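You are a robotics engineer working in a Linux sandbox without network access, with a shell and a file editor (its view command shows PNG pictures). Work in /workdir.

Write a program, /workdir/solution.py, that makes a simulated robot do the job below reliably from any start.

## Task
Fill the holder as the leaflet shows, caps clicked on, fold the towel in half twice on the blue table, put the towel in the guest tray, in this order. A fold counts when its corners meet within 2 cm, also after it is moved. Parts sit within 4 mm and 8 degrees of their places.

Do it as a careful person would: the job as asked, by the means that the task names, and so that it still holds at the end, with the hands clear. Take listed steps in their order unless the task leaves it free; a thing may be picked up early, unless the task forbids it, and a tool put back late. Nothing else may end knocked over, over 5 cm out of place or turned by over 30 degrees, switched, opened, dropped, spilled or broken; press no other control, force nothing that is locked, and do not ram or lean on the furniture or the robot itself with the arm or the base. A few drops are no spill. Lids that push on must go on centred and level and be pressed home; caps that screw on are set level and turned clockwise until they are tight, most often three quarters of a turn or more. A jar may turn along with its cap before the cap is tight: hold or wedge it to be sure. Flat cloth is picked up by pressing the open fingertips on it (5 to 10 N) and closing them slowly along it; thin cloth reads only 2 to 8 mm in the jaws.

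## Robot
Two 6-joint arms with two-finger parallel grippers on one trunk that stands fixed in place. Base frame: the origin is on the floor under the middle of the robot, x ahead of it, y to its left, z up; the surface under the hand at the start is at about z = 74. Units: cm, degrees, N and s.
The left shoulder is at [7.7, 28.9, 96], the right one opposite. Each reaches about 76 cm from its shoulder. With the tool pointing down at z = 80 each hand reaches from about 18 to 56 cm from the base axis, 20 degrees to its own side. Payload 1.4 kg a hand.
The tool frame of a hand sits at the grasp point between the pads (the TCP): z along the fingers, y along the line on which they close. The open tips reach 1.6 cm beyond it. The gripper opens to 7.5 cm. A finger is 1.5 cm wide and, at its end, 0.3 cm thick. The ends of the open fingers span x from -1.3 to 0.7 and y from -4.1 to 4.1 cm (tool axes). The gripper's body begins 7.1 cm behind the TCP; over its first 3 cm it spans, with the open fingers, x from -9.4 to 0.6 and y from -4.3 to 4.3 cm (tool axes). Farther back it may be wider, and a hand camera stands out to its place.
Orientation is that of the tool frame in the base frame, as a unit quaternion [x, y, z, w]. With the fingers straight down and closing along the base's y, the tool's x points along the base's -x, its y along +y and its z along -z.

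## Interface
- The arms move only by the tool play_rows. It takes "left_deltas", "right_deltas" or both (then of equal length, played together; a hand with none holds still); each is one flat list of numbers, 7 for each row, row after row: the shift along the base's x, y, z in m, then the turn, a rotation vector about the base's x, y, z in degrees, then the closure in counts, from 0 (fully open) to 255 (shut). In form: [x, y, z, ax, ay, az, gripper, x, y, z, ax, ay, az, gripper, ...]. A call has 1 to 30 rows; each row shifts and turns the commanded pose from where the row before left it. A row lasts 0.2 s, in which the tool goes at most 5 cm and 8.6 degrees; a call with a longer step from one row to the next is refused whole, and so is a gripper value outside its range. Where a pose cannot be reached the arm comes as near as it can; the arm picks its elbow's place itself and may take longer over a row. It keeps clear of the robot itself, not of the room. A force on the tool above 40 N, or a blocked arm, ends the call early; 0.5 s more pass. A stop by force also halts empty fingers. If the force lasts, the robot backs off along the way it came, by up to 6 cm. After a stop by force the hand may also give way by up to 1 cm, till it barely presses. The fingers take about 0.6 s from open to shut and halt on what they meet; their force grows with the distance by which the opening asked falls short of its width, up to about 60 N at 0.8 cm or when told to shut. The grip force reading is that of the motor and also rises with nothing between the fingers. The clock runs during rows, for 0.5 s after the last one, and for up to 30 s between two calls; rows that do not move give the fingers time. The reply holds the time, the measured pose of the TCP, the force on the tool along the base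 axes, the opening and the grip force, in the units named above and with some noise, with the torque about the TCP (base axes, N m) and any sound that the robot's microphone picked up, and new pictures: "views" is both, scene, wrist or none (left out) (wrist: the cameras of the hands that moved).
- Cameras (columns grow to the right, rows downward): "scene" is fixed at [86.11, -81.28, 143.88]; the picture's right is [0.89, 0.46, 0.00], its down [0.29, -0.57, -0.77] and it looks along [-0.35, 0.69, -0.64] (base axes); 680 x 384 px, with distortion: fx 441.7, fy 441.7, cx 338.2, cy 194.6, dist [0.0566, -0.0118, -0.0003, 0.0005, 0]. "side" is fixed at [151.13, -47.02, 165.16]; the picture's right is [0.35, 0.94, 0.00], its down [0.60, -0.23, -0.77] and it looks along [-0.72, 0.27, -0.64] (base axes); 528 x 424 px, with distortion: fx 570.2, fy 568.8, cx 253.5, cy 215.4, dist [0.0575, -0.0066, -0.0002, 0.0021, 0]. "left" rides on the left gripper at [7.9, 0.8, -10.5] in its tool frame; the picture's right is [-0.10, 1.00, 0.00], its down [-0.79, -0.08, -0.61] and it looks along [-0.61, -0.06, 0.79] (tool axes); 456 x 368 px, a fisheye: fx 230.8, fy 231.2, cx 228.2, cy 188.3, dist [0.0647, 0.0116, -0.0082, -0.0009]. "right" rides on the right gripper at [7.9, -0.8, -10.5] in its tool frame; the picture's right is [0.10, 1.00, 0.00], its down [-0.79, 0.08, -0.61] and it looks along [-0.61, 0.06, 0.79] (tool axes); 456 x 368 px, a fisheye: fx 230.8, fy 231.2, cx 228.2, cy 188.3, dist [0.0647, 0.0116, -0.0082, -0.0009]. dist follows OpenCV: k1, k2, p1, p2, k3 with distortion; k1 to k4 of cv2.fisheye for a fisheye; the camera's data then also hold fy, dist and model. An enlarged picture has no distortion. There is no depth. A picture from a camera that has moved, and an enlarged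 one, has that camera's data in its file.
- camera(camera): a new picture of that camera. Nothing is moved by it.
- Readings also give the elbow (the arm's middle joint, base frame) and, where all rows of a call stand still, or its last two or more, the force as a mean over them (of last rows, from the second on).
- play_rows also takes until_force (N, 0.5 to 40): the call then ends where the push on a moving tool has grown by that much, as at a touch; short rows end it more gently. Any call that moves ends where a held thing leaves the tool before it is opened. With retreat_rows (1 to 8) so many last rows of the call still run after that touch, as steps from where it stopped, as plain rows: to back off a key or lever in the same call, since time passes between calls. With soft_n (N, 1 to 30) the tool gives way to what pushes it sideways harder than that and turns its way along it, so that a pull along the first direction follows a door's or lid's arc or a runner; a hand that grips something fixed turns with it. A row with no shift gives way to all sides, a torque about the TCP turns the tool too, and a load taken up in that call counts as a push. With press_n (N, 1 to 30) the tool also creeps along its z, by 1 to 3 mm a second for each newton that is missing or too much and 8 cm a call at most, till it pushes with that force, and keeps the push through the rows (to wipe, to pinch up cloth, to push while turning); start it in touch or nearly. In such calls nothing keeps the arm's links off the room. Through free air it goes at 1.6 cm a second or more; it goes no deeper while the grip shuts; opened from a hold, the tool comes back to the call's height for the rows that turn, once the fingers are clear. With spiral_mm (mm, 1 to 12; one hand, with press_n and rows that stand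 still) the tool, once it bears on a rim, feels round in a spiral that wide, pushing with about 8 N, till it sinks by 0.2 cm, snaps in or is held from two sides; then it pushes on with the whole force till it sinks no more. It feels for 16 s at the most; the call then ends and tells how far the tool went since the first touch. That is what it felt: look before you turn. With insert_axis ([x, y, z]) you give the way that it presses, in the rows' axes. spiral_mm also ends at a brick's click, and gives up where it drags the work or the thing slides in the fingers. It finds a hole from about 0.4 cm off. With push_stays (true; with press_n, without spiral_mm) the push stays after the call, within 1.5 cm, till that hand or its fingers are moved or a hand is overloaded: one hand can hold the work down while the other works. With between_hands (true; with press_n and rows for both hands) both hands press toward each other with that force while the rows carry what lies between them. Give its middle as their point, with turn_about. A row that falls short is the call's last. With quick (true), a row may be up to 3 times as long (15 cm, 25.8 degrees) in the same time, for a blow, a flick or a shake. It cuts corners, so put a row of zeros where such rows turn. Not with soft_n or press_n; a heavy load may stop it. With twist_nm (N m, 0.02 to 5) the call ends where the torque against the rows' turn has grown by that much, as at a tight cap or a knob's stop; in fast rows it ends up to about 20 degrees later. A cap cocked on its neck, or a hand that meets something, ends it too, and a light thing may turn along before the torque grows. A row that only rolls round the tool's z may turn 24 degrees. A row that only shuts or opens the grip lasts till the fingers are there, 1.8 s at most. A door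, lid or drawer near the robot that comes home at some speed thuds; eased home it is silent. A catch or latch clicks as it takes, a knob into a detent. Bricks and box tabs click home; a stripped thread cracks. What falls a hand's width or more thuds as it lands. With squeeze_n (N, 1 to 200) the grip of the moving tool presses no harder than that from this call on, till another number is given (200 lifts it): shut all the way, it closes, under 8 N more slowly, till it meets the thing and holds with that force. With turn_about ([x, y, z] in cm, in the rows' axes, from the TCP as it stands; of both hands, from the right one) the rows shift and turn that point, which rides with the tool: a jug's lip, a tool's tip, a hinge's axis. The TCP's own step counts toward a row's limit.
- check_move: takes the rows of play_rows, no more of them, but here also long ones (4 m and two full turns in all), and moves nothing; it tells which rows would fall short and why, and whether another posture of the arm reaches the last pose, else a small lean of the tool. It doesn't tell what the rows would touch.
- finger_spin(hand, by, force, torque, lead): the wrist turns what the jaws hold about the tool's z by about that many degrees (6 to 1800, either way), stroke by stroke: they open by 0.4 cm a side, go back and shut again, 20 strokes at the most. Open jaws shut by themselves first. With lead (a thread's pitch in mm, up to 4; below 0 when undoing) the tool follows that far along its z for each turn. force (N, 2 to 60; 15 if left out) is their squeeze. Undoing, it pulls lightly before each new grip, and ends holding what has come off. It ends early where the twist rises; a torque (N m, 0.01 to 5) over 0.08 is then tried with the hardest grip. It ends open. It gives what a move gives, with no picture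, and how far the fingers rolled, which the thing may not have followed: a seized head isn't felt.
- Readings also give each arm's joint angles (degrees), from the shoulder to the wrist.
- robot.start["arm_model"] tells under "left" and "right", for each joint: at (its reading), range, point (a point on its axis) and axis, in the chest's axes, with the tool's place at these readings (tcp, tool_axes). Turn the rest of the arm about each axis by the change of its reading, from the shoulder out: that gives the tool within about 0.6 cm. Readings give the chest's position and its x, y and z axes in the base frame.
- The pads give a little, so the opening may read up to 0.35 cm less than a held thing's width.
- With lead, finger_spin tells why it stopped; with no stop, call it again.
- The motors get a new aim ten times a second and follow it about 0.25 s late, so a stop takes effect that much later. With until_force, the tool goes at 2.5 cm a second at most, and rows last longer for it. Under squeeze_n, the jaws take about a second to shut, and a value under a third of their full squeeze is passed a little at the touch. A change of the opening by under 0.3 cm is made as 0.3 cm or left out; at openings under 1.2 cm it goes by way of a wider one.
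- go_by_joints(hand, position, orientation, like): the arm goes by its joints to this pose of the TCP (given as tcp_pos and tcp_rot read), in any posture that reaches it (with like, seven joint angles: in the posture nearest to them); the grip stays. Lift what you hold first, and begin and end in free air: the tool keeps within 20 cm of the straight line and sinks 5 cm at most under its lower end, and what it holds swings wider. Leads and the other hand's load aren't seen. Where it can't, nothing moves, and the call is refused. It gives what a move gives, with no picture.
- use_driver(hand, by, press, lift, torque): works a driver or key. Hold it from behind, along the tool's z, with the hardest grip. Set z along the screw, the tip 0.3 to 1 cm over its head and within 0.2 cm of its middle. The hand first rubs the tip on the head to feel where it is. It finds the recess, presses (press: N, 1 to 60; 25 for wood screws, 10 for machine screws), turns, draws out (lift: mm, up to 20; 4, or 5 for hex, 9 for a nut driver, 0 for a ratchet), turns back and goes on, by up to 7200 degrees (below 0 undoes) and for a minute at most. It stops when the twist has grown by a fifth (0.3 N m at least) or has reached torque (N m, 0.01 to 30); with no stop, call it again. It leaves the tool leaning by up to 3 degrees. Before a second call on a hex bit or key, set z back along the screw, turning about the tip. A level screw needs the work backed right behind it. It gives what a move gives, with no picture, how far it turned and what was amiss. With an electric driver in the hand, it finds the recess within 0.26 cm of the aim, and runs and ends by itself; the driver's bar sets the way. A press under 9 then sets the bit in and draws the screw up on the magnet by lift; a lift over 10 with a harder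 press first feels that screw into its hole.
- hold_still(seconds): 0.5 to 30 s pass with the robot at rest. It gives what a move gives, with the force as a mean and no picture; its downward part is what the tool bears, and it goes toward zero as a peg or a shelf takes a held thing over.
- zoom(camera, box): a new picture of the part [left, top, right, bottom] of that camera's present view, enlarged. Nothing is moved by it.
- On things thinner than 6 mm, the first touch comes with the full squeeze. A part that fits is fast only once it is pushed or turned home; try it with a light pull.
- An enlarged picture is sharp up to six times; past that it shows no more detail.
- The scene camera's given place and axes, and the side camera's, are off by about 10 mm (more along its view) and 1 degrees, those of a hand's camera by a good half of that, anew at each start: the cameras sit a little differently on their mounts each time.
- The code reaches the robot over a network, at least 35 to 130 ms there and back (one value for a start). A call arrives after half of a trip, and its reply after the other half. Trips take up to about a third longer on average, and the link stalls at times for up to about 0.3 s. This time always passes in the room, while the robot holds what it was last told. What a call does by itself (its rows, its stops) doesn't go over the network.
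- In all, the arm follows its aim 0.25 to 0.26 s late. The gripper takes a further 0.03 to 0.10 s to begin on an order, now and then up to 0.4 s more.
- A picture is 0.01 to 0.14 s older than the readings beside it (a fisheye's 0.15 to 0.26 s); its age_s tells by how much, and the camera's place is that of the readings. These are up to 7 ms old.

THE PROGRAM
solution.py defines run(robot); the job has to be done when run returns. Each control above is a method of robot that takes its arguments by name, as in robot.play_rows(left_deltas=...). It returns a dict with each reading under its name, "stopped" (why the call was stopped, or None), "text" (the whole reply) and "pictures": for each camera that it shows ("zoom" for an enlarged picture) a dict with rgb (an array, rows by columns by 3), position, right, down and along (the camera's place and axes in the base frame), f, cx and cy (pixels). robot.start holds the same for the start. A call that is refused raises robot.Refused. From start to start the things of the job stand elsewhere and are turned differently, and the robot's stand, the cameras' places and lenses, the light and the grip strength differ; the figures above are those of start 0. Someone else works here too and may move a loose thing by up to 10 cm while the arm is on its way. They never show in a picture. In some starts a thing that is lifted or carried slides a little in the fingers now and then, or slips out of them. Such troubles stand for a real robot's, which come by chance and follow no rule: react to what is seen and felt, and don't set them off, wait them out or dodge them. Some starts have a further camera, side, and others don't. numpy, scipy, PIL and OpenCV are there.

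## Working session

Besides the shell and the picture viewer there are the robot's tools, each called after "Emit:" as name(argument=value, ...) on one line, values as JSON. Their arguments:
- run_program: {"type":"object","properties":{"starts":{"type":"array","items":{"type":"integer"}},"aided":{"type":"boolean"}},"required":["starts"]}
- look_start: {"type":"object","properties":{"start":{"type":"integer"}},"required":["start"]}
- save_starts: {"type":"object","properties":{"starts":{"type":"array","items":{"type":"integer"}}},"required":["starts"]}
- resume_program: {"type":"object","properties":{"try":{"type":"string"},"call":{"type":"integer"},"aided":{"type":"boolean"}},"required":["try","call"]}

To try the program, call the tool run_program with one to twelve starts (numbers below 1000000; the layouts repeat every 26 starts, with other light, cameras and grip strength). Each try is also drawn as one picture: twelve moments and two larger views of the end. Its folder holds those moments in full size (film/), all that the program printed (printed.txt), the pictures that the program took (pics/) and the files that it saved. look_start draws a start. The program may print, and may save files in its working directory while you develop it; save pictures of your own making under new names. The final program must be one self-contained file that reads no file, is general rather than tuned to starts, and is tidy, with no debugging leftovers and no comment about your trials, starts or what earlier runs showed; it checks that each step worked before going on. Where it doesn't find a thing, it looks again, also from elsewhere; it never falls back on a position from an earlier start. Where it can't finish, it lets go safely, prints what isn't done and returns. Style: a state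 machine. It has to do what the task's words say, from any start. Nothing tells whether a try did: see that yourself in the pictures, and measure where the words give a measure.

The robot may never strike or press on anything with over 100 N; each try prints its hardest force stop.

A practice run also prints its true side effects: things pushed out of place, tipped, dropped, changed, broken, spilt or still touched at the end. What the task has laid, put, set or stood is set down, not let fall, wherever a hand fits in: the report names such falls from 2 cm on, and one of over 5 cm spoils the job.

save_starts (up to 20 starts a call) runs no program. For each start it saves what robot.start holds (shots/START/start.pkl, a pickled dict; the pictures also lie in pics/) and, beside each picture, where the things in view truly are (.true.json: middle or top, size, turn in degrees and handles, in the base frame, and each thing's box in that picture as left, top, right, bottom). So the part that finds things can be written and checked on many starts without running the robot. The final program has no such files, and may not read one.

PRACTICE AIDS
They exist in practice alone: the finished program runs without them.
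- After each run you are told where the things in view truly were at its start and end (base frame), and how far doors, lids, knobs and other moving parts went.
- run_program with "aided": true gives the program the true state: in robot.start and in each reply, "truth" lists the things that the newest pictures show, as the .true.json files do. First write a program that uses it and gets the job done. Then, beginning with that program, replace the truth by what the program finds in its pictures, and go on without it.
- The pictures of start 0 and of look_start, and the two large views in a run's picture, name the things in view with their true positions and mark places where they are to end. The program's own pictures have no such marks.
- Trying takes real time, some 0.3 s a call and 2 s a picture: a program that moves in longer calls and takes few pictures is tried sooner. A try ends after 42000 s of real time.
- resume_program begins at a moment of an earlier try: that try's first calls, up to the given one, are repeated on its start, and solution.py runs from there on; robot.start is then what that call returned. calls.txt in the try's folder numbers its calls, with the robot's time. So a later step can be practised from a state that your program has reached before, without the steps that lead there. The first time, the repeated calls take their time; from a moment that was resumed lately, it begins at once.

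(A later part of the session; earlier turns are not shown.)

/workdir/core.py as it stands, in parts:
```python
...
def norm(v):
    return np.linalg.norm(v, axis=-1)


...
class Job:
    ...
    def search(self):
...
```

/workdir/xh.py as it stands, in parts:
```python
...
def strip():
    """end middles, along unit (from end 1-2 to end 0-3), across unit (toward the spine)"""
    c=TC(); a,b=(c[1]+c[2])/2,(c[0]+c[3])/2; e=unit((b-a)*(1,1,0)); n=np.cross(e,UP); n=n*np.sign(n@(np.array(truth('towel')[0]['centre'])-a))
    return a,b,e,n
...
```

View /workdir/v/a.png

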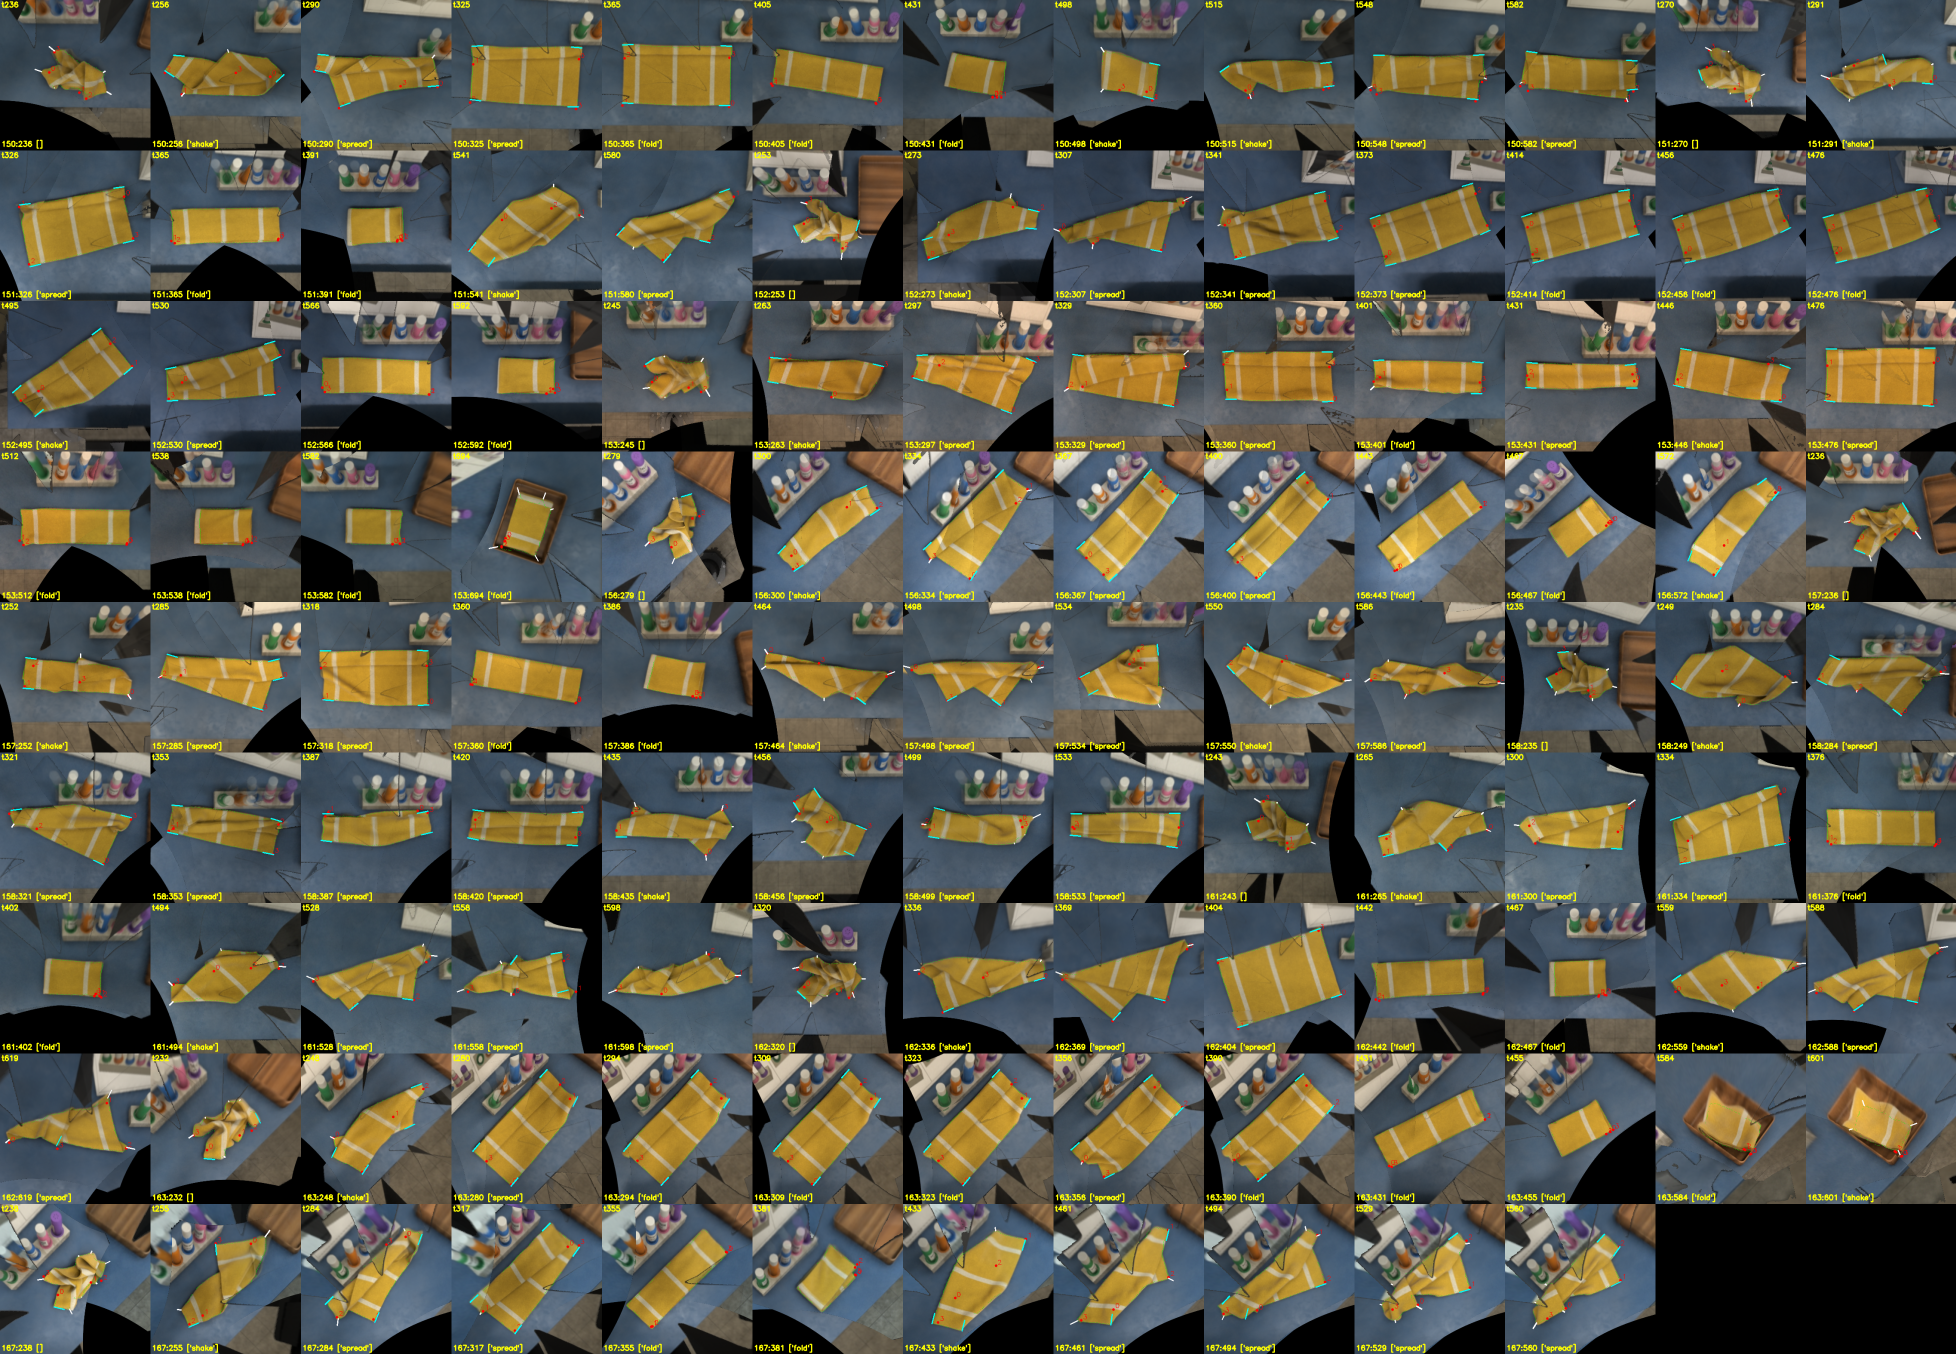

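```bash
cd /workdir && cat > q12.py <<'E'
import glob,re,sys
st=sys.argv[2]
for r in sorted(glob.glob(f'runs/{sys.argv[1]}*')):
    on=False
    for l in open(r+'/log.txt'):
        if l.startswith('=='):
            on=l.split()[1]==st; head=r[-3:]+':'+l.split()[3]
        elif on and any(k in l for k in sys.argv[3:]):
            if head: print(head); head=None
            print(' ',re.sub(r'\s+',' ',l.replace('##','').replace(', ',',').replace('sight_corner','see').replace('left','L').replace('right','R').replace('-0.0','0').replace(': ',':')).strip()[:200])
E
python q12.py 062 fold_across sight nip_hem laid after
```

```text
150:405
  408 camera L see>_look2>look
  see L score 0.96 moved [ 0. -0.4 -2. ] {1:[-1.1,-0.7,0.6],2:[-0.4,-0.2,0.3]}
  nip_hem op 5.0 L calls 6 gap 0.86 53.8 stray [-0. -0.1] nip [ 6.8 -2.3 0.1] tilt 13 side 1 {1:[0.4,1.0,1.2],2:[1.1,1.2,0.4]}
  416 camera L see>_look2>look
  see L score 0.99 moved [0.3 1.6 1. ] {0:[-0.6,-0.5,1.1],3:[-0.8,-0.5,0.3]}
  laid L nip [ 6.4 -3.5 3.1] lean -7 {0:[-0.5,-0.5,0.9],1:[-0.5,-4.9,4.5],3:[-0.7,-0.5,0.3]}
  after {0:[-0.6,-0.5,0.8],1:[-0.2,2.6,1.0],2:[-0.4,1.0,2.2],3:[-0.7,-0.5,0.3]}
151:365
  368 camera L see>_look2>look
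  see L score 0.96 moved [ 0.4 -0.2 -2. ] {1:[1.1,0.3,0.3],2:[0.3,-0.9,1.1]}
  nip_hem op 5.0 L calls 6 gap 0.82 35.7 stray [-0. -0.] nip [ 6.6 -2.4 0.1] tilt 13 side 1 {1:[2.4,1.2,0.3],2:[1.2,0.5,1.3]}
  376 camera L see>_look2>look
  see L score 0.92 moved [-0.3 1.4 -2. ] {0:[0.8,-0.7,0.3],3:[1.4,-0.5,0.8]}
  laid L nip [ 6.6 -3.5 3.3] lean -8 {0:[0.8,-0.7,0.3],2:[1.4,-2.5,6.0],3:[1.4,-0.5,0.8]}
  after {0:[0.8,-0.7,0.3],1:[1.6,0.8,2.3],2:[1.2,1.3,1.4],3:[1.3,-0.4,0.7]}
152:566
  569 camera L see>_look2>look
  see L score 0.93 moved [-0.5 -0.8 6. ] {0:[2.5,0.2,0.4],3:[0.9,-0.6,0.3]}
  nip_hem op 5.0 L calls 6 gap 0.7 15.2 stray [-0. -0.] nip [ 6.5 -2.4 0.1] tilt 13 side 1 {0:[4.1,1.0,0.3],3:[1.7,0.9,1.4]}
  577 camera L see>_look2>look
  see L score 0.98 moved [0.1 1.3 1. ] {1:[0.4,-0.6,0.3],2:[0.6,-0.4,1.5]}
  laid L nip [ 6.5 -3.5 2.9] lean 5 {1:[0.4,-0.6,0.3],2:[0.5,-0.4,1.3],3:[1.2,-1.3,6.1]}
  after {0:[2.2,2.0,1.6],1:[0.4,-0.6,0.3],2:[0.5,-0.4,0.9],3:[0.7,2.6,0.8]}
153:512
  515 camera L see>_look2>look
  see L score 0.88 moved [ 1. 0. -5.] {1:[0.8,0.3,0.3],2:[-0.8,-1.2,1.0]}
  nip_hem op 5.0 L calls 6 gap 0.84 50.8 stray [ 0.1 -0.1] nip [ 6.8 -2.5 0.3] tilt 13 side 1 {1:[2.4,1.4,0.3],2:[1.2,0.9,1.0]}
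  523 camera L see>_look2>look
  see L score 0.99 moved [-0.2 1.8 -2. ] {0:[0.2,-0.8,0.3],3:[0.6,-0.6,1.0]}
  laid L nip [ 6.6 -3.8 2.8] lean -6 {0:[0.2,-0.8,0.3],2:[1.2,-0.9,5.9],3:[0.6,-0.6,0.8]}
  after {0:[0.2,-0.8,0.3],1:[1.6,1.2,2.4],2:[1.2,2.5,0.3],3:[0.6,-0.6,0.8]}
156:443
  445 camera R see>_look2>look
  see R score 0.98 moved [ 0.2 0.1 -1. ] {0:[0.9,-0.5,1.3],3:[1.1,0.3,0.3]}
  nip_hem op 5.0 R calls 6 gap 0.73 51.9 stray [-0.2 0.1] nip [ 6.3 -2.2 0.2] tilt 20 side 1 {0:[0.7,0.2,2.6],3:[2.2,1.2,0.3]}
  453 camera R see>_look2>look
  see R score 0.92 moved [-0.9 0.9 -1. ] {1:[1.0,-0.4,0.9],2:[0.9,-0.3,0.3]}
  laid R nip [ 6.3 -3.4 2.9] lean 4 {0:[1.4,-0.9,5.8],1:[1.0,-0.4,0.9],2:[0.9,-0.3,0.3]}
  after {0:[0.8,2.0,0.5],1:[1.0,-0.4,0.8],2:[0.9,-0.3,0.3],3:[1.3,1.0,2.4]}
157:360
  363 camera L see>_look2>look
  see L score 0.98 moved [ 0.3 0.1 -2. ] {1:[-0.1,-0.8,1.6],2:[-0.2,-0.2,0.3]}
  nip_hem op 5.0 L calls 6 gap 0.76 50.7 stray [-0.1 -0.1] nip [ 6.6 -2.5 0.2] tilt 13 side 1 {1:[0.9,0.4,2.1],2:[1.4,0.8,0.3]}
  371 camera L see>_look2>look
  see L score 1.03 moved [ 0.3 1.5 -1. ] {0:[0.3,-0.2,1.2],3:[0.1,-0.4,0.3]}
  laid L nip [ 6.5 -3.5 2.9] lean 5 {0:[0.2,-0.3,1.0],1:[0.5,-4.3,5.6],3:[0.1,-0.5,0.3]}
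  after {0:[0.1,-0.3,0.8],1:[0.2,2.4,0.3],2:[-0.1,1.0,2.1],3:[0.1,-0.5,0.3]}
161:376
  379 camera L see>_look2>look
  see L score 0.94 moved [ 0.7 0.1 -5. ] {1:[0.5,-0.8,0.3],2:[-0.5,-2.2,1.4]}
  nip_hem op 5.0 L calls 6 gap 0.68 45.6 stray [-0. 0.2] nip [ 6.7 -2.2 0.1] tilt 13 side 1 {1:[1.9,0.5,0.3],2:[0.2,-0.6,2.0]}
  387 camera L see>_look2>look
  see L score 0.94 moved [0.1 1.4 2. ] {0:[-0.2,-0.3,0.3],3:[0.5,0.0,0.9]}
  laid L nip [ 6.1 -3.7 2.2] lean -6 {0:[-0.2,-0.3,0.3],2:[0.2,-1.4,5.9],3:[0.5,0.1,0.9]}
  after {0:[-0.2,-0.3,0.3],1:[-0.2,1.6,2.1],2:[-0.8,2.3,0.4],3:[0.5,0.1,0.7]}
162:442
  445 camera L see>_look2>look
  see L score 0.95 moved [ 0.4 -0.8 0. ] {1:[-1.0,-0.8,0.9],2:[-0.5,0.4,0.3]}
  nip_hem op 5.0 L calls 6 gap 0.72 13.2 stray [-0.1 0.1] nip [ 6.8 -2.4 0.3] tilt 13 side 1 {1:[0.2,0.7,1.7],2:[1.3,1.7,0.3]}
  453 camera L see>_look2>look
  see L score 1.00 moved [0. 1.8 1. ] {0:[-0.3,-0.7,1.0],3:[-0.6,-0.9,0.3]}
  laid L nip [ 6.6 -3.5 2.9] lean -8 {0:[-0.3,-0.7,0.9],1:[-0.1,-4.0,6.1],3:[-0.6,-0.9,0.3]}
  after {0:[-0.3,-0.7,0.8],1:[-0.5,1.9,0.7],2:[-0.2,1.3,2.0],3:[-0.6,-0.9,0.3]}
163:431
  433 camera L see>_look2>look
  see L score 0.97 moved [ 0.1 -0.2 -1. ] {0:[0.9,0.0,0.5],3:[0.3,-0.7,1.2]}
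  nip_hem op 5.0 L calls 6 gap 0.76 55.0 stray [-0.1 0.1] nip [ 6.6 -2.6 0.3] tilt 13 side 1 {0:[2.9,1.3,0.5],3:[2.1,1.0,1.3]}
  441 camera L see>_look2>look
  see L score 1.07 moved [-1.2 1.8 -1. ] {1:[0.5,-0.1,0.3],2:[0.5,0.0,0.9]}
  laid L nip [ 6.5 -3.2 3. ] lean 5 {1:[0.5,-0.1,0.3],2:[0.4,0,0.9],3:[1.1,-4.8,4.8]}
  after {0:[0.7,1.7,1.5],1:[0.4,-0.1,0.3],2:[0.3,-0.2,0.8],3:[0.7,2.9,0.3]}
167:355
  357 camera R see>_look2>look
  see R score 0.99 moved [ 0. -0.6 0. ] {1:[1.1,-0.5,0.3],2:[1.0,-1.1,1.1]}
  nip_hem op 5.0 R calls 6 gap 0.73 48.0 stray [-0.1 0. ] nip [ 6.7 -2.2 0.2] tilt 28 side 1 {1:[3.0,0.6,0.3],2:[2.4,0.2,1.5]}
  365 camera R see>_look2>look
  see R score 0.82 moved [0.1 2.5 2. ] {0:[-0.9,0.3,0.3],3:[-0.6,0.2,0.9]}
  laid R nip [ 6.6 -3.7 3. ] lean -5 {0:[-0.9,0.3,0.3],2:[1.6,-3.1,6.0],3:[-0.6,0.2,0.9]}
  after {0:[-0.9,0.3,0.3],1:[1.3,2.2,2.1],2:[1.6,3.5,0.3],3:[-0.6,0.2,0.9]}
```

```bash
cd /workdir && cat > cy.py <<'E'
import glob,re,sys,numpy as np
np.set_printoptions(precision=1,suppress=True,linewidth=200,legacy='1.25')
def D(l): return eval(l[l.index('{'):l.rindex('}')+1])
def f(q): return ' '.join('%4.1f,%4.1f'%tuple(p[:2]) for p in q)
for r in sorted(glob.glob(f'runs/{sys.argv[1]}*')):
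    order=None; v=''; extra=''
    for l in open(r+'/log.txt'):
        if l.startswith('== '): st=l.split()[1]
        if '## view area' in l: c=np.array(eval(re.search(r'\[\[.*?\]\]',l).group()))
        if 'lower ##' in l: low=(globals().get('low',[])+list(D(l)))[-2:]
        if 'sight_corner ##' in l and st=='fold_across': end=list(D(l))
        if 'STACK folded' in l:
            a=[i for i in end if i in low][0]; b=3-a; d={0:1,1:0,2:3,3:2}[a]; order=[a,b,3-d,d]; print(r[-3:])
        if not order: continue
        if 'VARIANT' in l: v=' '.join('%s=%g'%(k[0],x) for k,x in D(l).items())
        if 'nip_hem ##' in l and st in('cycles','stow'):
            d=D(l); extra='g'+l.split('gap ')[1].split(' stray')[0]+' z'+','.join('%.1f'%d[i][2] if i in d else '-' for i in order)
        if 'hang gap' in l: extra+=' g'+' '.join(l.split()[3:5])
        if 'TROUBLE' in l and st in('cycles','stow'): print('   ',v,extra,l[:120].strip())
        if 'STACK' in l or 'patt' in l:
            d=D(l); q=np.array([d[i] for i in order]); s=np.linalg.norm(q[:,None,:2]-q[:,:2],axis=-1).max()
            print('  %-7s'%l.split()[2 if 'STACK' in l else 1],'%4.1f |'%s,f(q[:1]),'|',f(q[1:]-q[0]),'|',v,extra); v=extra=''
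E
python cy.py 062
```

```text
150
  folded   3.1 | -0.2,-3.7 |  0.1, 0.0  0.2, 3.1  0.1, 1.5 |  
  cycle    4.0 |  0.1,-3.6 | -0.2,-0.4  0.2, 3.6 -0.2, 2.5 | a=5.5 h=1.3 s=200 l=36 g0.86 52.1 z0.7,1.8,0.9,4.1 g0.82 52.2
  cycle   13.2 |  1.3,-13.6 |  1.4,10.5 -1.3,12.9 -1.3,13.1 | a=3.5 h=2.8 s=12 l=26 g2.97 8.5 z0.2,0.8,0.3,2.8 g0.73 24.9
151
  folded   2.1 |  1.1,-2.6 |  0.5, 0.4  0.3, 2.1  0.7, 1.6 |  
  cycle    1.7 |  1.8,-2.1 |  0.0, 0.3 -0.6, 1.6 -0.1, 1.6 | a=5.5 h=1.3 s=200 l=26 g0.82 50.4 z0.8,2.1,1.7,5.3 g0.78 47.0
  cycle    1.9 |  1.3,-2.2 |  1.5, 1.2 -0.3, 1.3 -0.2, 1.6 | a=5.5 h=2.8 s=12 l=36 g0.48 13.7 z0.3,0.6,0.5,1.6 g0.44 12.8
  cycle    2.3 |  1.9,-2.5 |  1.5, 1.6 -0.6, 1.7 -0.5, 2.2 | a=5.5 h=1.3 s=12 l=26 g3.03 7.3 z0.4,0.5,2.4,4.1 g1.09 9.5
  cycle   12.5 |  0.1,-12.9 |  4.0,11.3  1.2,12.0  1.7,12.4 | a=3.5 h=1.3 s=12 l=36 g1.02 12.6 z0.3,0.7,1.6,4.5 g0.95 9.7
152
  folded   3.2 |  0.8,-3.2 |  0.1, 0.2  0.3, 3.2  1.8, 2.6 |  
  cycle   11.0 | 11.4,-3.5 | -6.6, 1.6 -10.5, 3.2 -9.2, 3.1 | a=5.5 h=1.3 s=12 l=26 g1.3 10.5 z0.3,1.8,1.6,2.9 g1.27 9.8
153
  folded   3.4 |  0.3,-4.2 |  0.3, 0.2  0.6, 3.3  1.1, 2.2 |  
  cycle    2.9 |  1.0,-3.4 | -0.1, 0.3  0.1, 2.9  0.3, 1.7 | a=5.5 h=2.8 s=200 l=36 g0.81 51.3 z0.3,1.2,0.3,5.5 g0.78 49.6
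    a=5.5 h=1.3 s=12 l=36 g0.93 9.4 z0.3,0.8,0.6,1.9 TROUBLE in cycles the hands stopped: stopped in row 3 (right hand): the force on the tool passed its limit at 59 N (t
153
  folded   2.9 |  0.8,-3.4 |  0.0, 0.2  0.1, 2.8  0.2, 2.9 | a=5.5 h=1.3 s=12 l=36 g0.93 9.4 z0.3,0.8,0.6,1.9
  cycle    3.3 |  1.0,-3.9 | -0.2, 0.7  0.2, 3.0 -0.2, 3.3 | a=5.5 h=1.3 s=200 l=36 g1.07 48.8 z1.7,2.5,1.3,2.6 g1.04 46.9
  cycle    2.5 |  1.6,-2.4 | -0.8,-0.1 -0.5, 0.4 -1.9, 1.6 | a=5.5 h=1.3 s=200 l=36 g0.93 50.9 z0.3,2.2,0.8,2.4 g0.9 51.2
  cycle    3.2 |  1.0,-3.8 |  0.0, 0.7 -0.3, 3.2 -0.7, 2.6 | a=3.5 h=2.8 s=12 l=26 g1.51 7.3 z1.3,2.8,1.7,4.1 g1.25 9.9
  patting  1.7 |  0.8,-4.8 |  0.2,-1.2 -0.3, 0.4 -0.6, 0.2 |  
  patted   2.4 |  0.8,-4.2 |  0.2,-0.1 -0.4, 0.5 -0.7, 2.1 |  
  pat      2.3 |  0.9,-3.0 |  0.2,-0.1 -0.4, 0.5 -0.6, 2.1 |  
156
  folded   2.4 |  1.9,-2.9 |  0.0,-0.1 -0.2, 2.3  0.3, 1.3 |  
  cycle    2.6 |  1.7,-3.1 |  0.5, 0.4  0.4, 2.5  0.9, 2.4 | a=5.5 h=1.3 s=12 l=26 g1.27 10.3 z0.3,0.9,0.7,3.3 g0.94 6.9
  cycle    2.1 |  2.3,-2.4 | -0.2, 0.2 -0.2, 1.8 -0.2, 2.1 | a=5.5 h=1.3 s=12 l=26 g1.99 7.8 z0.3,0.8,0.3,2.8 g1.36 11.2
  cycle   12.8 | -0.2,-13.0 |  2.4,10.3  1.8,12.6  2.1,12.6 | a=3.5 h=1.3 s=12 l=36 g1.44 10.3 z0.2,0.8,0.2,2.5 g1.12 11.8
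157
  folded   2.8 |  0.7,-3.4 |  0.0, 0.2  0.0, 2.8 -0.3, 1.4 |  
  cycle    3.4 |  0.9,-3.9 |  0.1, 0.2 -0.3, 3.4 -0.7, 2.1 | a=3.5 h=1.3 s=200 l=36 g0.81 54.8 z1.1,2.1,1.5,4.6 g0.81 53.6
  cycle   19.8 | -0.7,-20.1 |  2.4,14.1  1.6,19.7  1.2,18.9 | a=3.5 h=1.3 s=12 l=26 g0.9 10.6 z0.2,0.7,1.2,3.9 g0.84 7.7
161
  folded   2.7 |  1.0,-2.7 |  0.7, 0.4 -0.4, 2.7  0.1, 1.9 |  
  cycle    2.9 |  1.1,-2.5 |  0.7, 0.6 -0.6, 2.8 -0.1, 2.7 | a=5.5 h=1.3 s=200 l=36 g0.78 52.7 z1.1,2.0,1.4,5.8 g0.74 51.9
  cycle    3.4 |  0.5,-3.4 |  1.7, 1.4  0.1, 3.4  0.6, 3.3 | a=3.5 h=1.3 s=12 l=26 g1.61 6.9 z0.2,1.4,0.3,2.8 g1.3 10.2
  cycle   12.8 | -2.2,-12.1 |  5.0, 9.4  2.8,12.0  3.6,12.3 | a=3.5 h=2.8 s=12 l=26 g2.98 7.9 z0.3,1.0,0.6,1.5 g1.05 13.8
162
  folded   2.8 |  0.1,-3.7 |  0.4, 0.2  0.2, 2.8  0.4, 2.2 |  
  cycle    3.6 |  0.1,-4.4 |  0.4, 1.0  0.0, 3.6  0.0, 3.3 | a=5.5 h=1.3 s=200 l=26 g0.88 59.0 z0.3,1.6,1.1,6.4 g0.79 55.7
  cycle    3.6 | -0.0,-4.3 |  0.7, 1.2  0.0, 3.6  0.1, 3.3 | a=3.5 h=2.8 s=200 l=36 g1.06 59.1 z0.3,1.7,0.4,3.6 g0.99 54.2
  cycle   16.2 |  1.7,-16.7 | -0.9,12.8 -1.7,16.1 -1.6,16.0 | a=5.5 h=1.3 s=200 l=36 g1.01 55.6 z0.4,2.2,1.4,3.2 g0.97 54.3
163
  folded   3.1 |  1.3,-3.2 | -0.1,-0.1  0.0, 3.0  0.1, 1.8 |  
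  cycle    2.9 |  1.3,-3.0 | -0.1, 0.0 -0.1, 2.9 -0.4, 1.5 | a=3.5 h=2.8 s=12 l=26 g1.84 6.9 z0.2,0.8,0.7,2.5 g1.15 8.3
  cycle    1.4 |  1.6,-0.3 |  0.1, 0.0  1.1, 0.2  0.1,-0.8 | a=3.5 h=2.8 s=12 l=36 g0.9 7.8 z0.1,0.3,0.3,1.8 g0.65 13.0
  cycle    2.9 |  1.4,-2.8 | -0.1, 1.2  0.3, 2.9  0.1, 2.5 | a=3.5 h=1.3 s=12 l=36 g1.76 9.7 z0.4,0.8,1.6,4.0 g1.51 12.7
  cycle    3.4 |  1.6,-3.4 | -0.1, 1.1 -0.1, 3.4 -0.2, 3.1 | a=3.5 h=1.3 s=12 l=26 g1.44 7.3 z0.5,2.3,1.5,4.6 g1.08 12.2
  patting  1.1 |  1.5,-3.8 | -0.1, 0.1 -0.2, 1.1 -0.2, 1.1 |  
  patted   2.5 |  1.6,-3.2 | -0.1, 0.5 -0.2, 2.5 -0.3, 2.4 |  
  pat      2.6 |  1.4,-2.7 | -0.1, 0.5  0.0, 2.6 -0.1, 2.5 |  
  tray     3.3 |  0.8,-3.4 | -0.2, 0.5 -1.0, 3.1 -1.2, 2.8 | a=3.5 h=2.8 s=200 l=36 g1.04 57.1 z1.1,1.8,0.8,1.7
167
  folded   4.0 | -0.5,-3.0 |  0.3,-0.1  2.3, 3.3  2.1, 2.0 |  
  cycle   13.5 |  2.7,-12.9 | -1.1, 6.3 -0.5,13.5 -0.8,12.5 | a=5.5 h=1.3 s=200 l=36 g0.89 34.7 z0.3,0.8,0.6,4.0 g0.81 30.6
```

```bash
cd /workdir && wc -l src/*.py && cat src/j_job.py
```

```text
   198 src/a_geometry.py
   421 src/b_vision.py
   172 src/c_calibration.py
   460 src/d_scene.py
   304 src/e_arm.py
   332 src/f_holder.py
   197 src/g_towel.py
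   327 src/h_strokes.py
   277 src/i_folding.py
   276 src/j_job.py
  2964 total
# ---------------------------------------------------------------------------------------------
# The state machine
# ---------------------------------------------------------------------------------------------

MOST_UNFOLDINGS = 40


class Job:
    def __init__(self, robot):
        self.link, self.scene = Link(robot), Scene()
        self.arms = self.left, self.right = [Arm(hand, self.link, self.scene) for hand in HANDS]
        self.left.other, self.right.other = self.right, self.left
        self.way = self.missing = None
        self.troubles = self.searches = self.picks = self.folds = self.refolds = self.tries = 0
        self.towel = self.tips = self.ends = self.open_side = self.laid_at = None
        self.spread_site = self.fold_site = None
        self.unfoldings, self.let_go_at, self.shifted = [], [], False
        self.chance = np.random.default_rng(0)

    def survey(self):
        scene, pictures = self.scene, self.link.readings['pictures']
        views = []
        for camera in ('side', 'scene'):
            if camera in pictures:
                views.append(scene.view(camera, pictures[camera]))
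                scene.observe(views[-1])
        views += [arm.take_in(pictures[arm.hand]) for arm in self.arms]
        scene.find_fixtures(views)
        for arm in (self.right, self.left):
            arm.other.park()
            feet = np.array([scene.foot(thing) for thing in scene.things if thing.support > 0.45])
            holder = place(scene.holder)
            targets = [feet.mean(0), holder, (feet.mean(0) + holder) / 2] * 2
            if arm is self.right:
                targets = [holder, carry(scene.holder, [20, -12, 0]), (feet.mean(0) + holder) / 2] * 2
            views += [view for view in (look_at(arm, target) for target in targets) if view]
        scene.find_fixtures(views)
        return 'choose'

    def target(self, kind):
        """Where a thing of this kind goes next, and the bottle that a cap would go on."""
        if kind != CAP:
            return self.scene.hole(kind), None
        bottle = next(bottle for bottle in map(self.scene.seated, BOTTLES[3::-1]) if not bottle.capped)
        return self.scene.foot(bottle) + CAP_SEAT * UP, bottle

    def choose(self):
        """Bottles first, then caps; the far end of the holder before the near one."""
        scene = self.scene
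        wanted = [kind for kind in BOTTLES[::-1] if not scene.seated(kind)]
        if not wanted and all(scene.seated(kind).capped for kind in BOTTLES[:4]):
            return 'inspect'
        self.missing = next((kind for kind in wanted or [CAP] if not scene.loose(kind)), None)
        if self.missing is not None:
            return 'search'
        ways = [plan_carry(self.arms, thing, *self.target(kind)) for kind in wanted or [CAP] for thing in scene.loose(kind)]
        ways = [way for way in ways if way]
        if not ways:
            raise Trouble('there is no way to grip the things that are left')
        self.way = min(ways, key=lambda way: way.cost - 6 * way.thing.kind + 5 * way.thing.failures)
        return 'pick' if self.picks < 60 else 'give_up'

    def search(self):
        self.searches += 1
        target = self.scene.place_to_search(self.missing)
        if (target is None or self.searches > 10) and self.missing == CAP and not self.shifted:
            return 'shift_towel'
        if target is None or self.searches > 50:
            return 'give_up'
        look_with_either(self.arms, target, 0.3)
        return 'choose'

    def pick(self):
        self.picks += 1
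        self.way.thing.failures += 1
        pick_up(self.way)
        return 'put'

    def put(self):
        if not self.way.final:
            set_down(self.way)
        elif self.way.thing.kind == CAP:
            press_cap(self.way, self.target(CAP)[1])
        else:
            seat_bottle(self.way)
        return 'choose'

    def recover(self):
        """After trouble: find out what the hands still hold, get clear of the work and look."""
        holding = [arm for arm in self.arms if holds_cloth(arm)]
        if holding:
            put_down(holding)
        for arm in self.arms:
            if arm.load and arm.gap < width_of(arm.load.kind) - 0.9:
                self.scene.lose(arm.load, load_foot(arm))
                arm.load = None
            if arm.load and self.way.snapped:
                self.target(CAP)[1].capped = True
                let_go(arm)
            arm.rise()
            if arm.load:
                return 'replan'
        return 'choose' if self.scene.sought else 'view_towel'

    def replan(self):
        """The hand still holds its load: it tries once more, then sets the thing down to grip it anew."""
        way, arm = self.way, self.way.arm
        check_load(arm)
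        target, bottle = self.target(arm.load.kind)
        held = {(arm, way.slant): (0, way.pick)}
        again = cheapest_carry(way.thing, held, target, grasp_options([arm], arm.load.kind, target, 1.0, [bottle]), True)
        if again is None or way.setbacks:
            again = relay([arm], way.thing, held) or relay([arm], way.thing, held, None, 90) or again
        if again is None:
            raise Trouble(f'there is no place for the {NAMES[arm.load.kind]}')
        self.way, again.setbacks = again, way.setbacks + 1
        return 'put'

    def look_at_towel(self):
        scene = self.scene
        around = self.towel.middle if self.towel else scene.heap.mean(0) if len(scene.heap) else spot_towel(self.arms)
        around, self.laid_at = at_height(around, TABLE_Z) if self.laid_at is None else self.laid_at, None
        self.towel = survey_towel(self.arms, around, 2 ** self.folds)
        return self.towel

    def best_tips(self):
        """The towel's tips, those first that are most like corners; chance keeps a vain try from repeating."""
        return sorted(self.tips, key=lambda tip: self.chance.normal(0, 0.1) - tip.likeness - norm(tip.point - self.towel.middle) / 25)

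    def shift_towel(self):
        """A cap that is nowhere to be seen may lie under the towel."""
        scene, towel = self.scene, self.look_at_towel()
        self.tips = towel.tips()
        lanes = carry(sites(scene, 28, 16)[0], [(8, 9, 0), (8, -9, 0)])
        lanes = lanes[np.argsort(abs(norm(lanes.mean(1) - towel.middle) - 30) + abs(scene.inset(lanes) - 19).max(1))[:3]]
        shake_out(plan_shake(self.arms, self.best_tips(), lanes), towel)
        self.shifted, self.laid_at = True, lanes[0].mean(0)
        scene.find_heap(self.look_at_towel().views + fixed_views(self.link, scene))
        scene.search_anew(CAP, towel.middle)
        return 'choose'

    def inspect(self):
        """Looks whether the holder is filled as it should be; from then on only the towel and the tray matter."""
        scene = self.scene
        views = [view for kind in (ORANGE, PINK) for view in look_with_either(self.arms, scene.hole(kind) + 4 * UP, 0.5)]
        for bottle in map(scene.seated, BOTTLES):
            if scene.absent(views, bottle):
                scene.lose(bottle, scene.foot(bottle))
                return 'choose'
        scene.things, scene.sought = [thing for thing in scene.things if thing.seated], ()
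        self.troubles = 0
        look_at_tray(self.arms)
        return 'view_towel'

    def view_towel(self):
        """Judges from the towel's outline how far the folding has got. An untidy towel is opened and folded again."""
        towel = self.look_at_towel()
        if self.scene.tray_moved(towel.views) or self.fold_site is None:
            self.spread_site, self.fold_site = spreading_site(self.arms), folding_site(self.arms)
        if self.folds:
            near_side, depth, length = towel.box(self.open_side)
            self.ends = Corner.pair(near_side, length)[::self.fold_site[1]]
            in_tray = self.scene.within_tray(towel.points).min() > -2
            leeway = 1.5 + in_tray + 0.5 * self.refolds
            neat = abs(depth - SHORT / 2 - 0.9) < leeway and towel.area > 0.8 * depth * length and self.tries < 4
            if neat and self.folds == 2 and abs(length - LONG / 2 - 0.5) < leeway:
                return 'finish' if in_tray else 'stow'
            if neat and abs(length - LONG - 0.7) < leeway:
                self.folds = 1
                return 'fold_across'
            self.refolds += 1
        self.folds, self.tries, self.tips = 0, 0, towel.tips()
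        return 'fold_lengthwise' if len(self.unfoldings) < MOST_UNFOLDINGS else 'give_up'

    def shake_out(self):
        site, depth = self.spread_site
        lanes = carry(site @ shift(grid([depth / 2], [0, 3, -3, 6, -6, 9, -9], [0])), [(0, 24, 0), (0, -24, 0)])
        lane = lanes[self.scene.gap(lanes + UP).min(1).clip(0, 6).argmax()]
        self.unfoldings.append('shake')
        self.let_go_at = []
        shake_out(plan_shake(self.arms, self.best_tips(), [lane]), self.towel)
        self.laid_at = lane.mean(0)
        return 'view_towel'

    def spread_out(self):
        """Lifts the towel by two tips that lie far apart; those that hung lowest the last time are the surest."""
        site, depth = self.spread_site
        just_held = {tip for tip in self.tips for nip in self.let_go_at if norm(tip.point - nip) < 10}
        least = 0.1 + 0.5 * (self.unfoldings[-2:] == ['spread'] * 2)
        pairs = [pair for pair in combinations(self.tips, 2) if norm(pair[0].point - pair[1].point) > SHORT + 3
                 and self.towel.promise(*pair) > (2 if set(pair) <= just_held else least)]
        uphill = site[:3, 0] * 0.03 * (self.unfoldings[-1:] != ['shake'])
        pairs.sort(key=lambda pair: (pair[0].point + pair[1].point) @ uphill - self.towel.promise(*pair) + self.chance.normal(0, 0.05))
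        plans = (plan_spread(self.arms, pair, site) for pair in pairs)
        courses = next(filter(None, plans), None) if 'shake' in self.unfoldings[-5:] else None
        if courses is None:
            return 'shake_out'
        self.unfoldings.append('spread')
        spread_out(courses, self.towel, site, depth)
        self.let_go_at = [nip_of(arm) for arm in self.arms]
        self.laid_at = carry(site, [depth / 2, 0, 0])
        return 'view_towel'

    def fold_lengthwise(self):
        site, flap_side = self.fold_site
        worth_trying = self.towel.area > 0.58 * LONG * SHORT and self.unfoldings[-3:] != ['fold'] * 3
        least = 0.85 - 0.01 * len(self.unfoldings)
        plan = plan_fold(self.arms, self.towel, self.best_tips(), site, least) if worth_trying else None
        if plan is None:
            return 'spread_out'
        self.unfoldings.append('fold')
        edge = fold_lengthwise(*plan, site, flap_side)
        if edge is None:
            lay_out(plan[0], *self.spread_site)
            self.let_go_at = [nip_of(arm) for arm in self.arms]
            self.laid_at = carry(self.spread_site[0], [SHORT / 2, 0, 0])
        else:
            self.folds, self.open_side, self.laid_at = 1, azimuth(edge[:3, 0]), carry(edge, [SHORT / 4, 0, 0])
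        return 'view_towel'

    def fold_across(self):
        self.tries += 1
        fold_across(self.arms, *self.ends)
        self.tries = 0
        self.folds, self.laid_at = 2, carry(self.ends[1].pose, [SHORT / 4, -self.ends[1].side * LONG / 4, 0])
        return 'view_towel'

    def stow(self):
        corner = self.ends[1]
        self.tries += 1
        look_at_tray(self.arms)
        arm, stance = take_stack(self.arms, corner)
        self.open_side = lay_stack(arm, corner.side, stance)
        self.tries, self.laid_at = 0, place(self.scene.tray) + 0.8 * UP
        return 'view_towel'

    def finish(self):
        self.withdraw()
        print('Done: the holder is filled and the folded towel lies in the tray.')

    def give_up(self):
        self.withdraw()
        for kind in BOTTLES:
            bottle = self.scene.seated(kind)
            if bottle is None:
                print(f'Not done: the {NAMES[kind]} is not in the holder.')
            if kind != PURPLE and not (bottle and bottle.capped):
                print(f'Not done: the {NAMES[kind]} has no cap on.')
        print(f'Not done: the towel does not lie folded in the tray; {self.folds} of its 2 folds are made.')

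    def withdraw(self):
        """Sets down what the hands still hold and takes them away from the work."""
        for arm in self.arms:
            try:
                if arm.load or holds_cloth(arm):
                    put_down([arm])
                arm.park()
            except Trouble as trouble:
                print(f'The {arm.hand} arm stays where it is: {trouble}.')

    STATES = ('survey', 'choose', 'search', 'pick', 'put', 'recover', 'replan', 'shift_towel', 'inspect', 'view_towel',
              'shake_out', 'spread_out', 'fold_lengthwise', 'fold_across', 'stow', 'finish', 'give_up')

    def work(self, state):
        """Runs the states, each of which names the next one."""
        while state in self.STATES:
            try:
                state = getattr(self, state)()
            except Trouble as trouble:
                print(f'Setback in {state}: {trouble}.')
                self.troubles += 1
                state = 'recover' if self.troubles < (10 if self.scene.sought else 25) else 'give_up'


def run(robot):
    Job(robot).work('survey')
```

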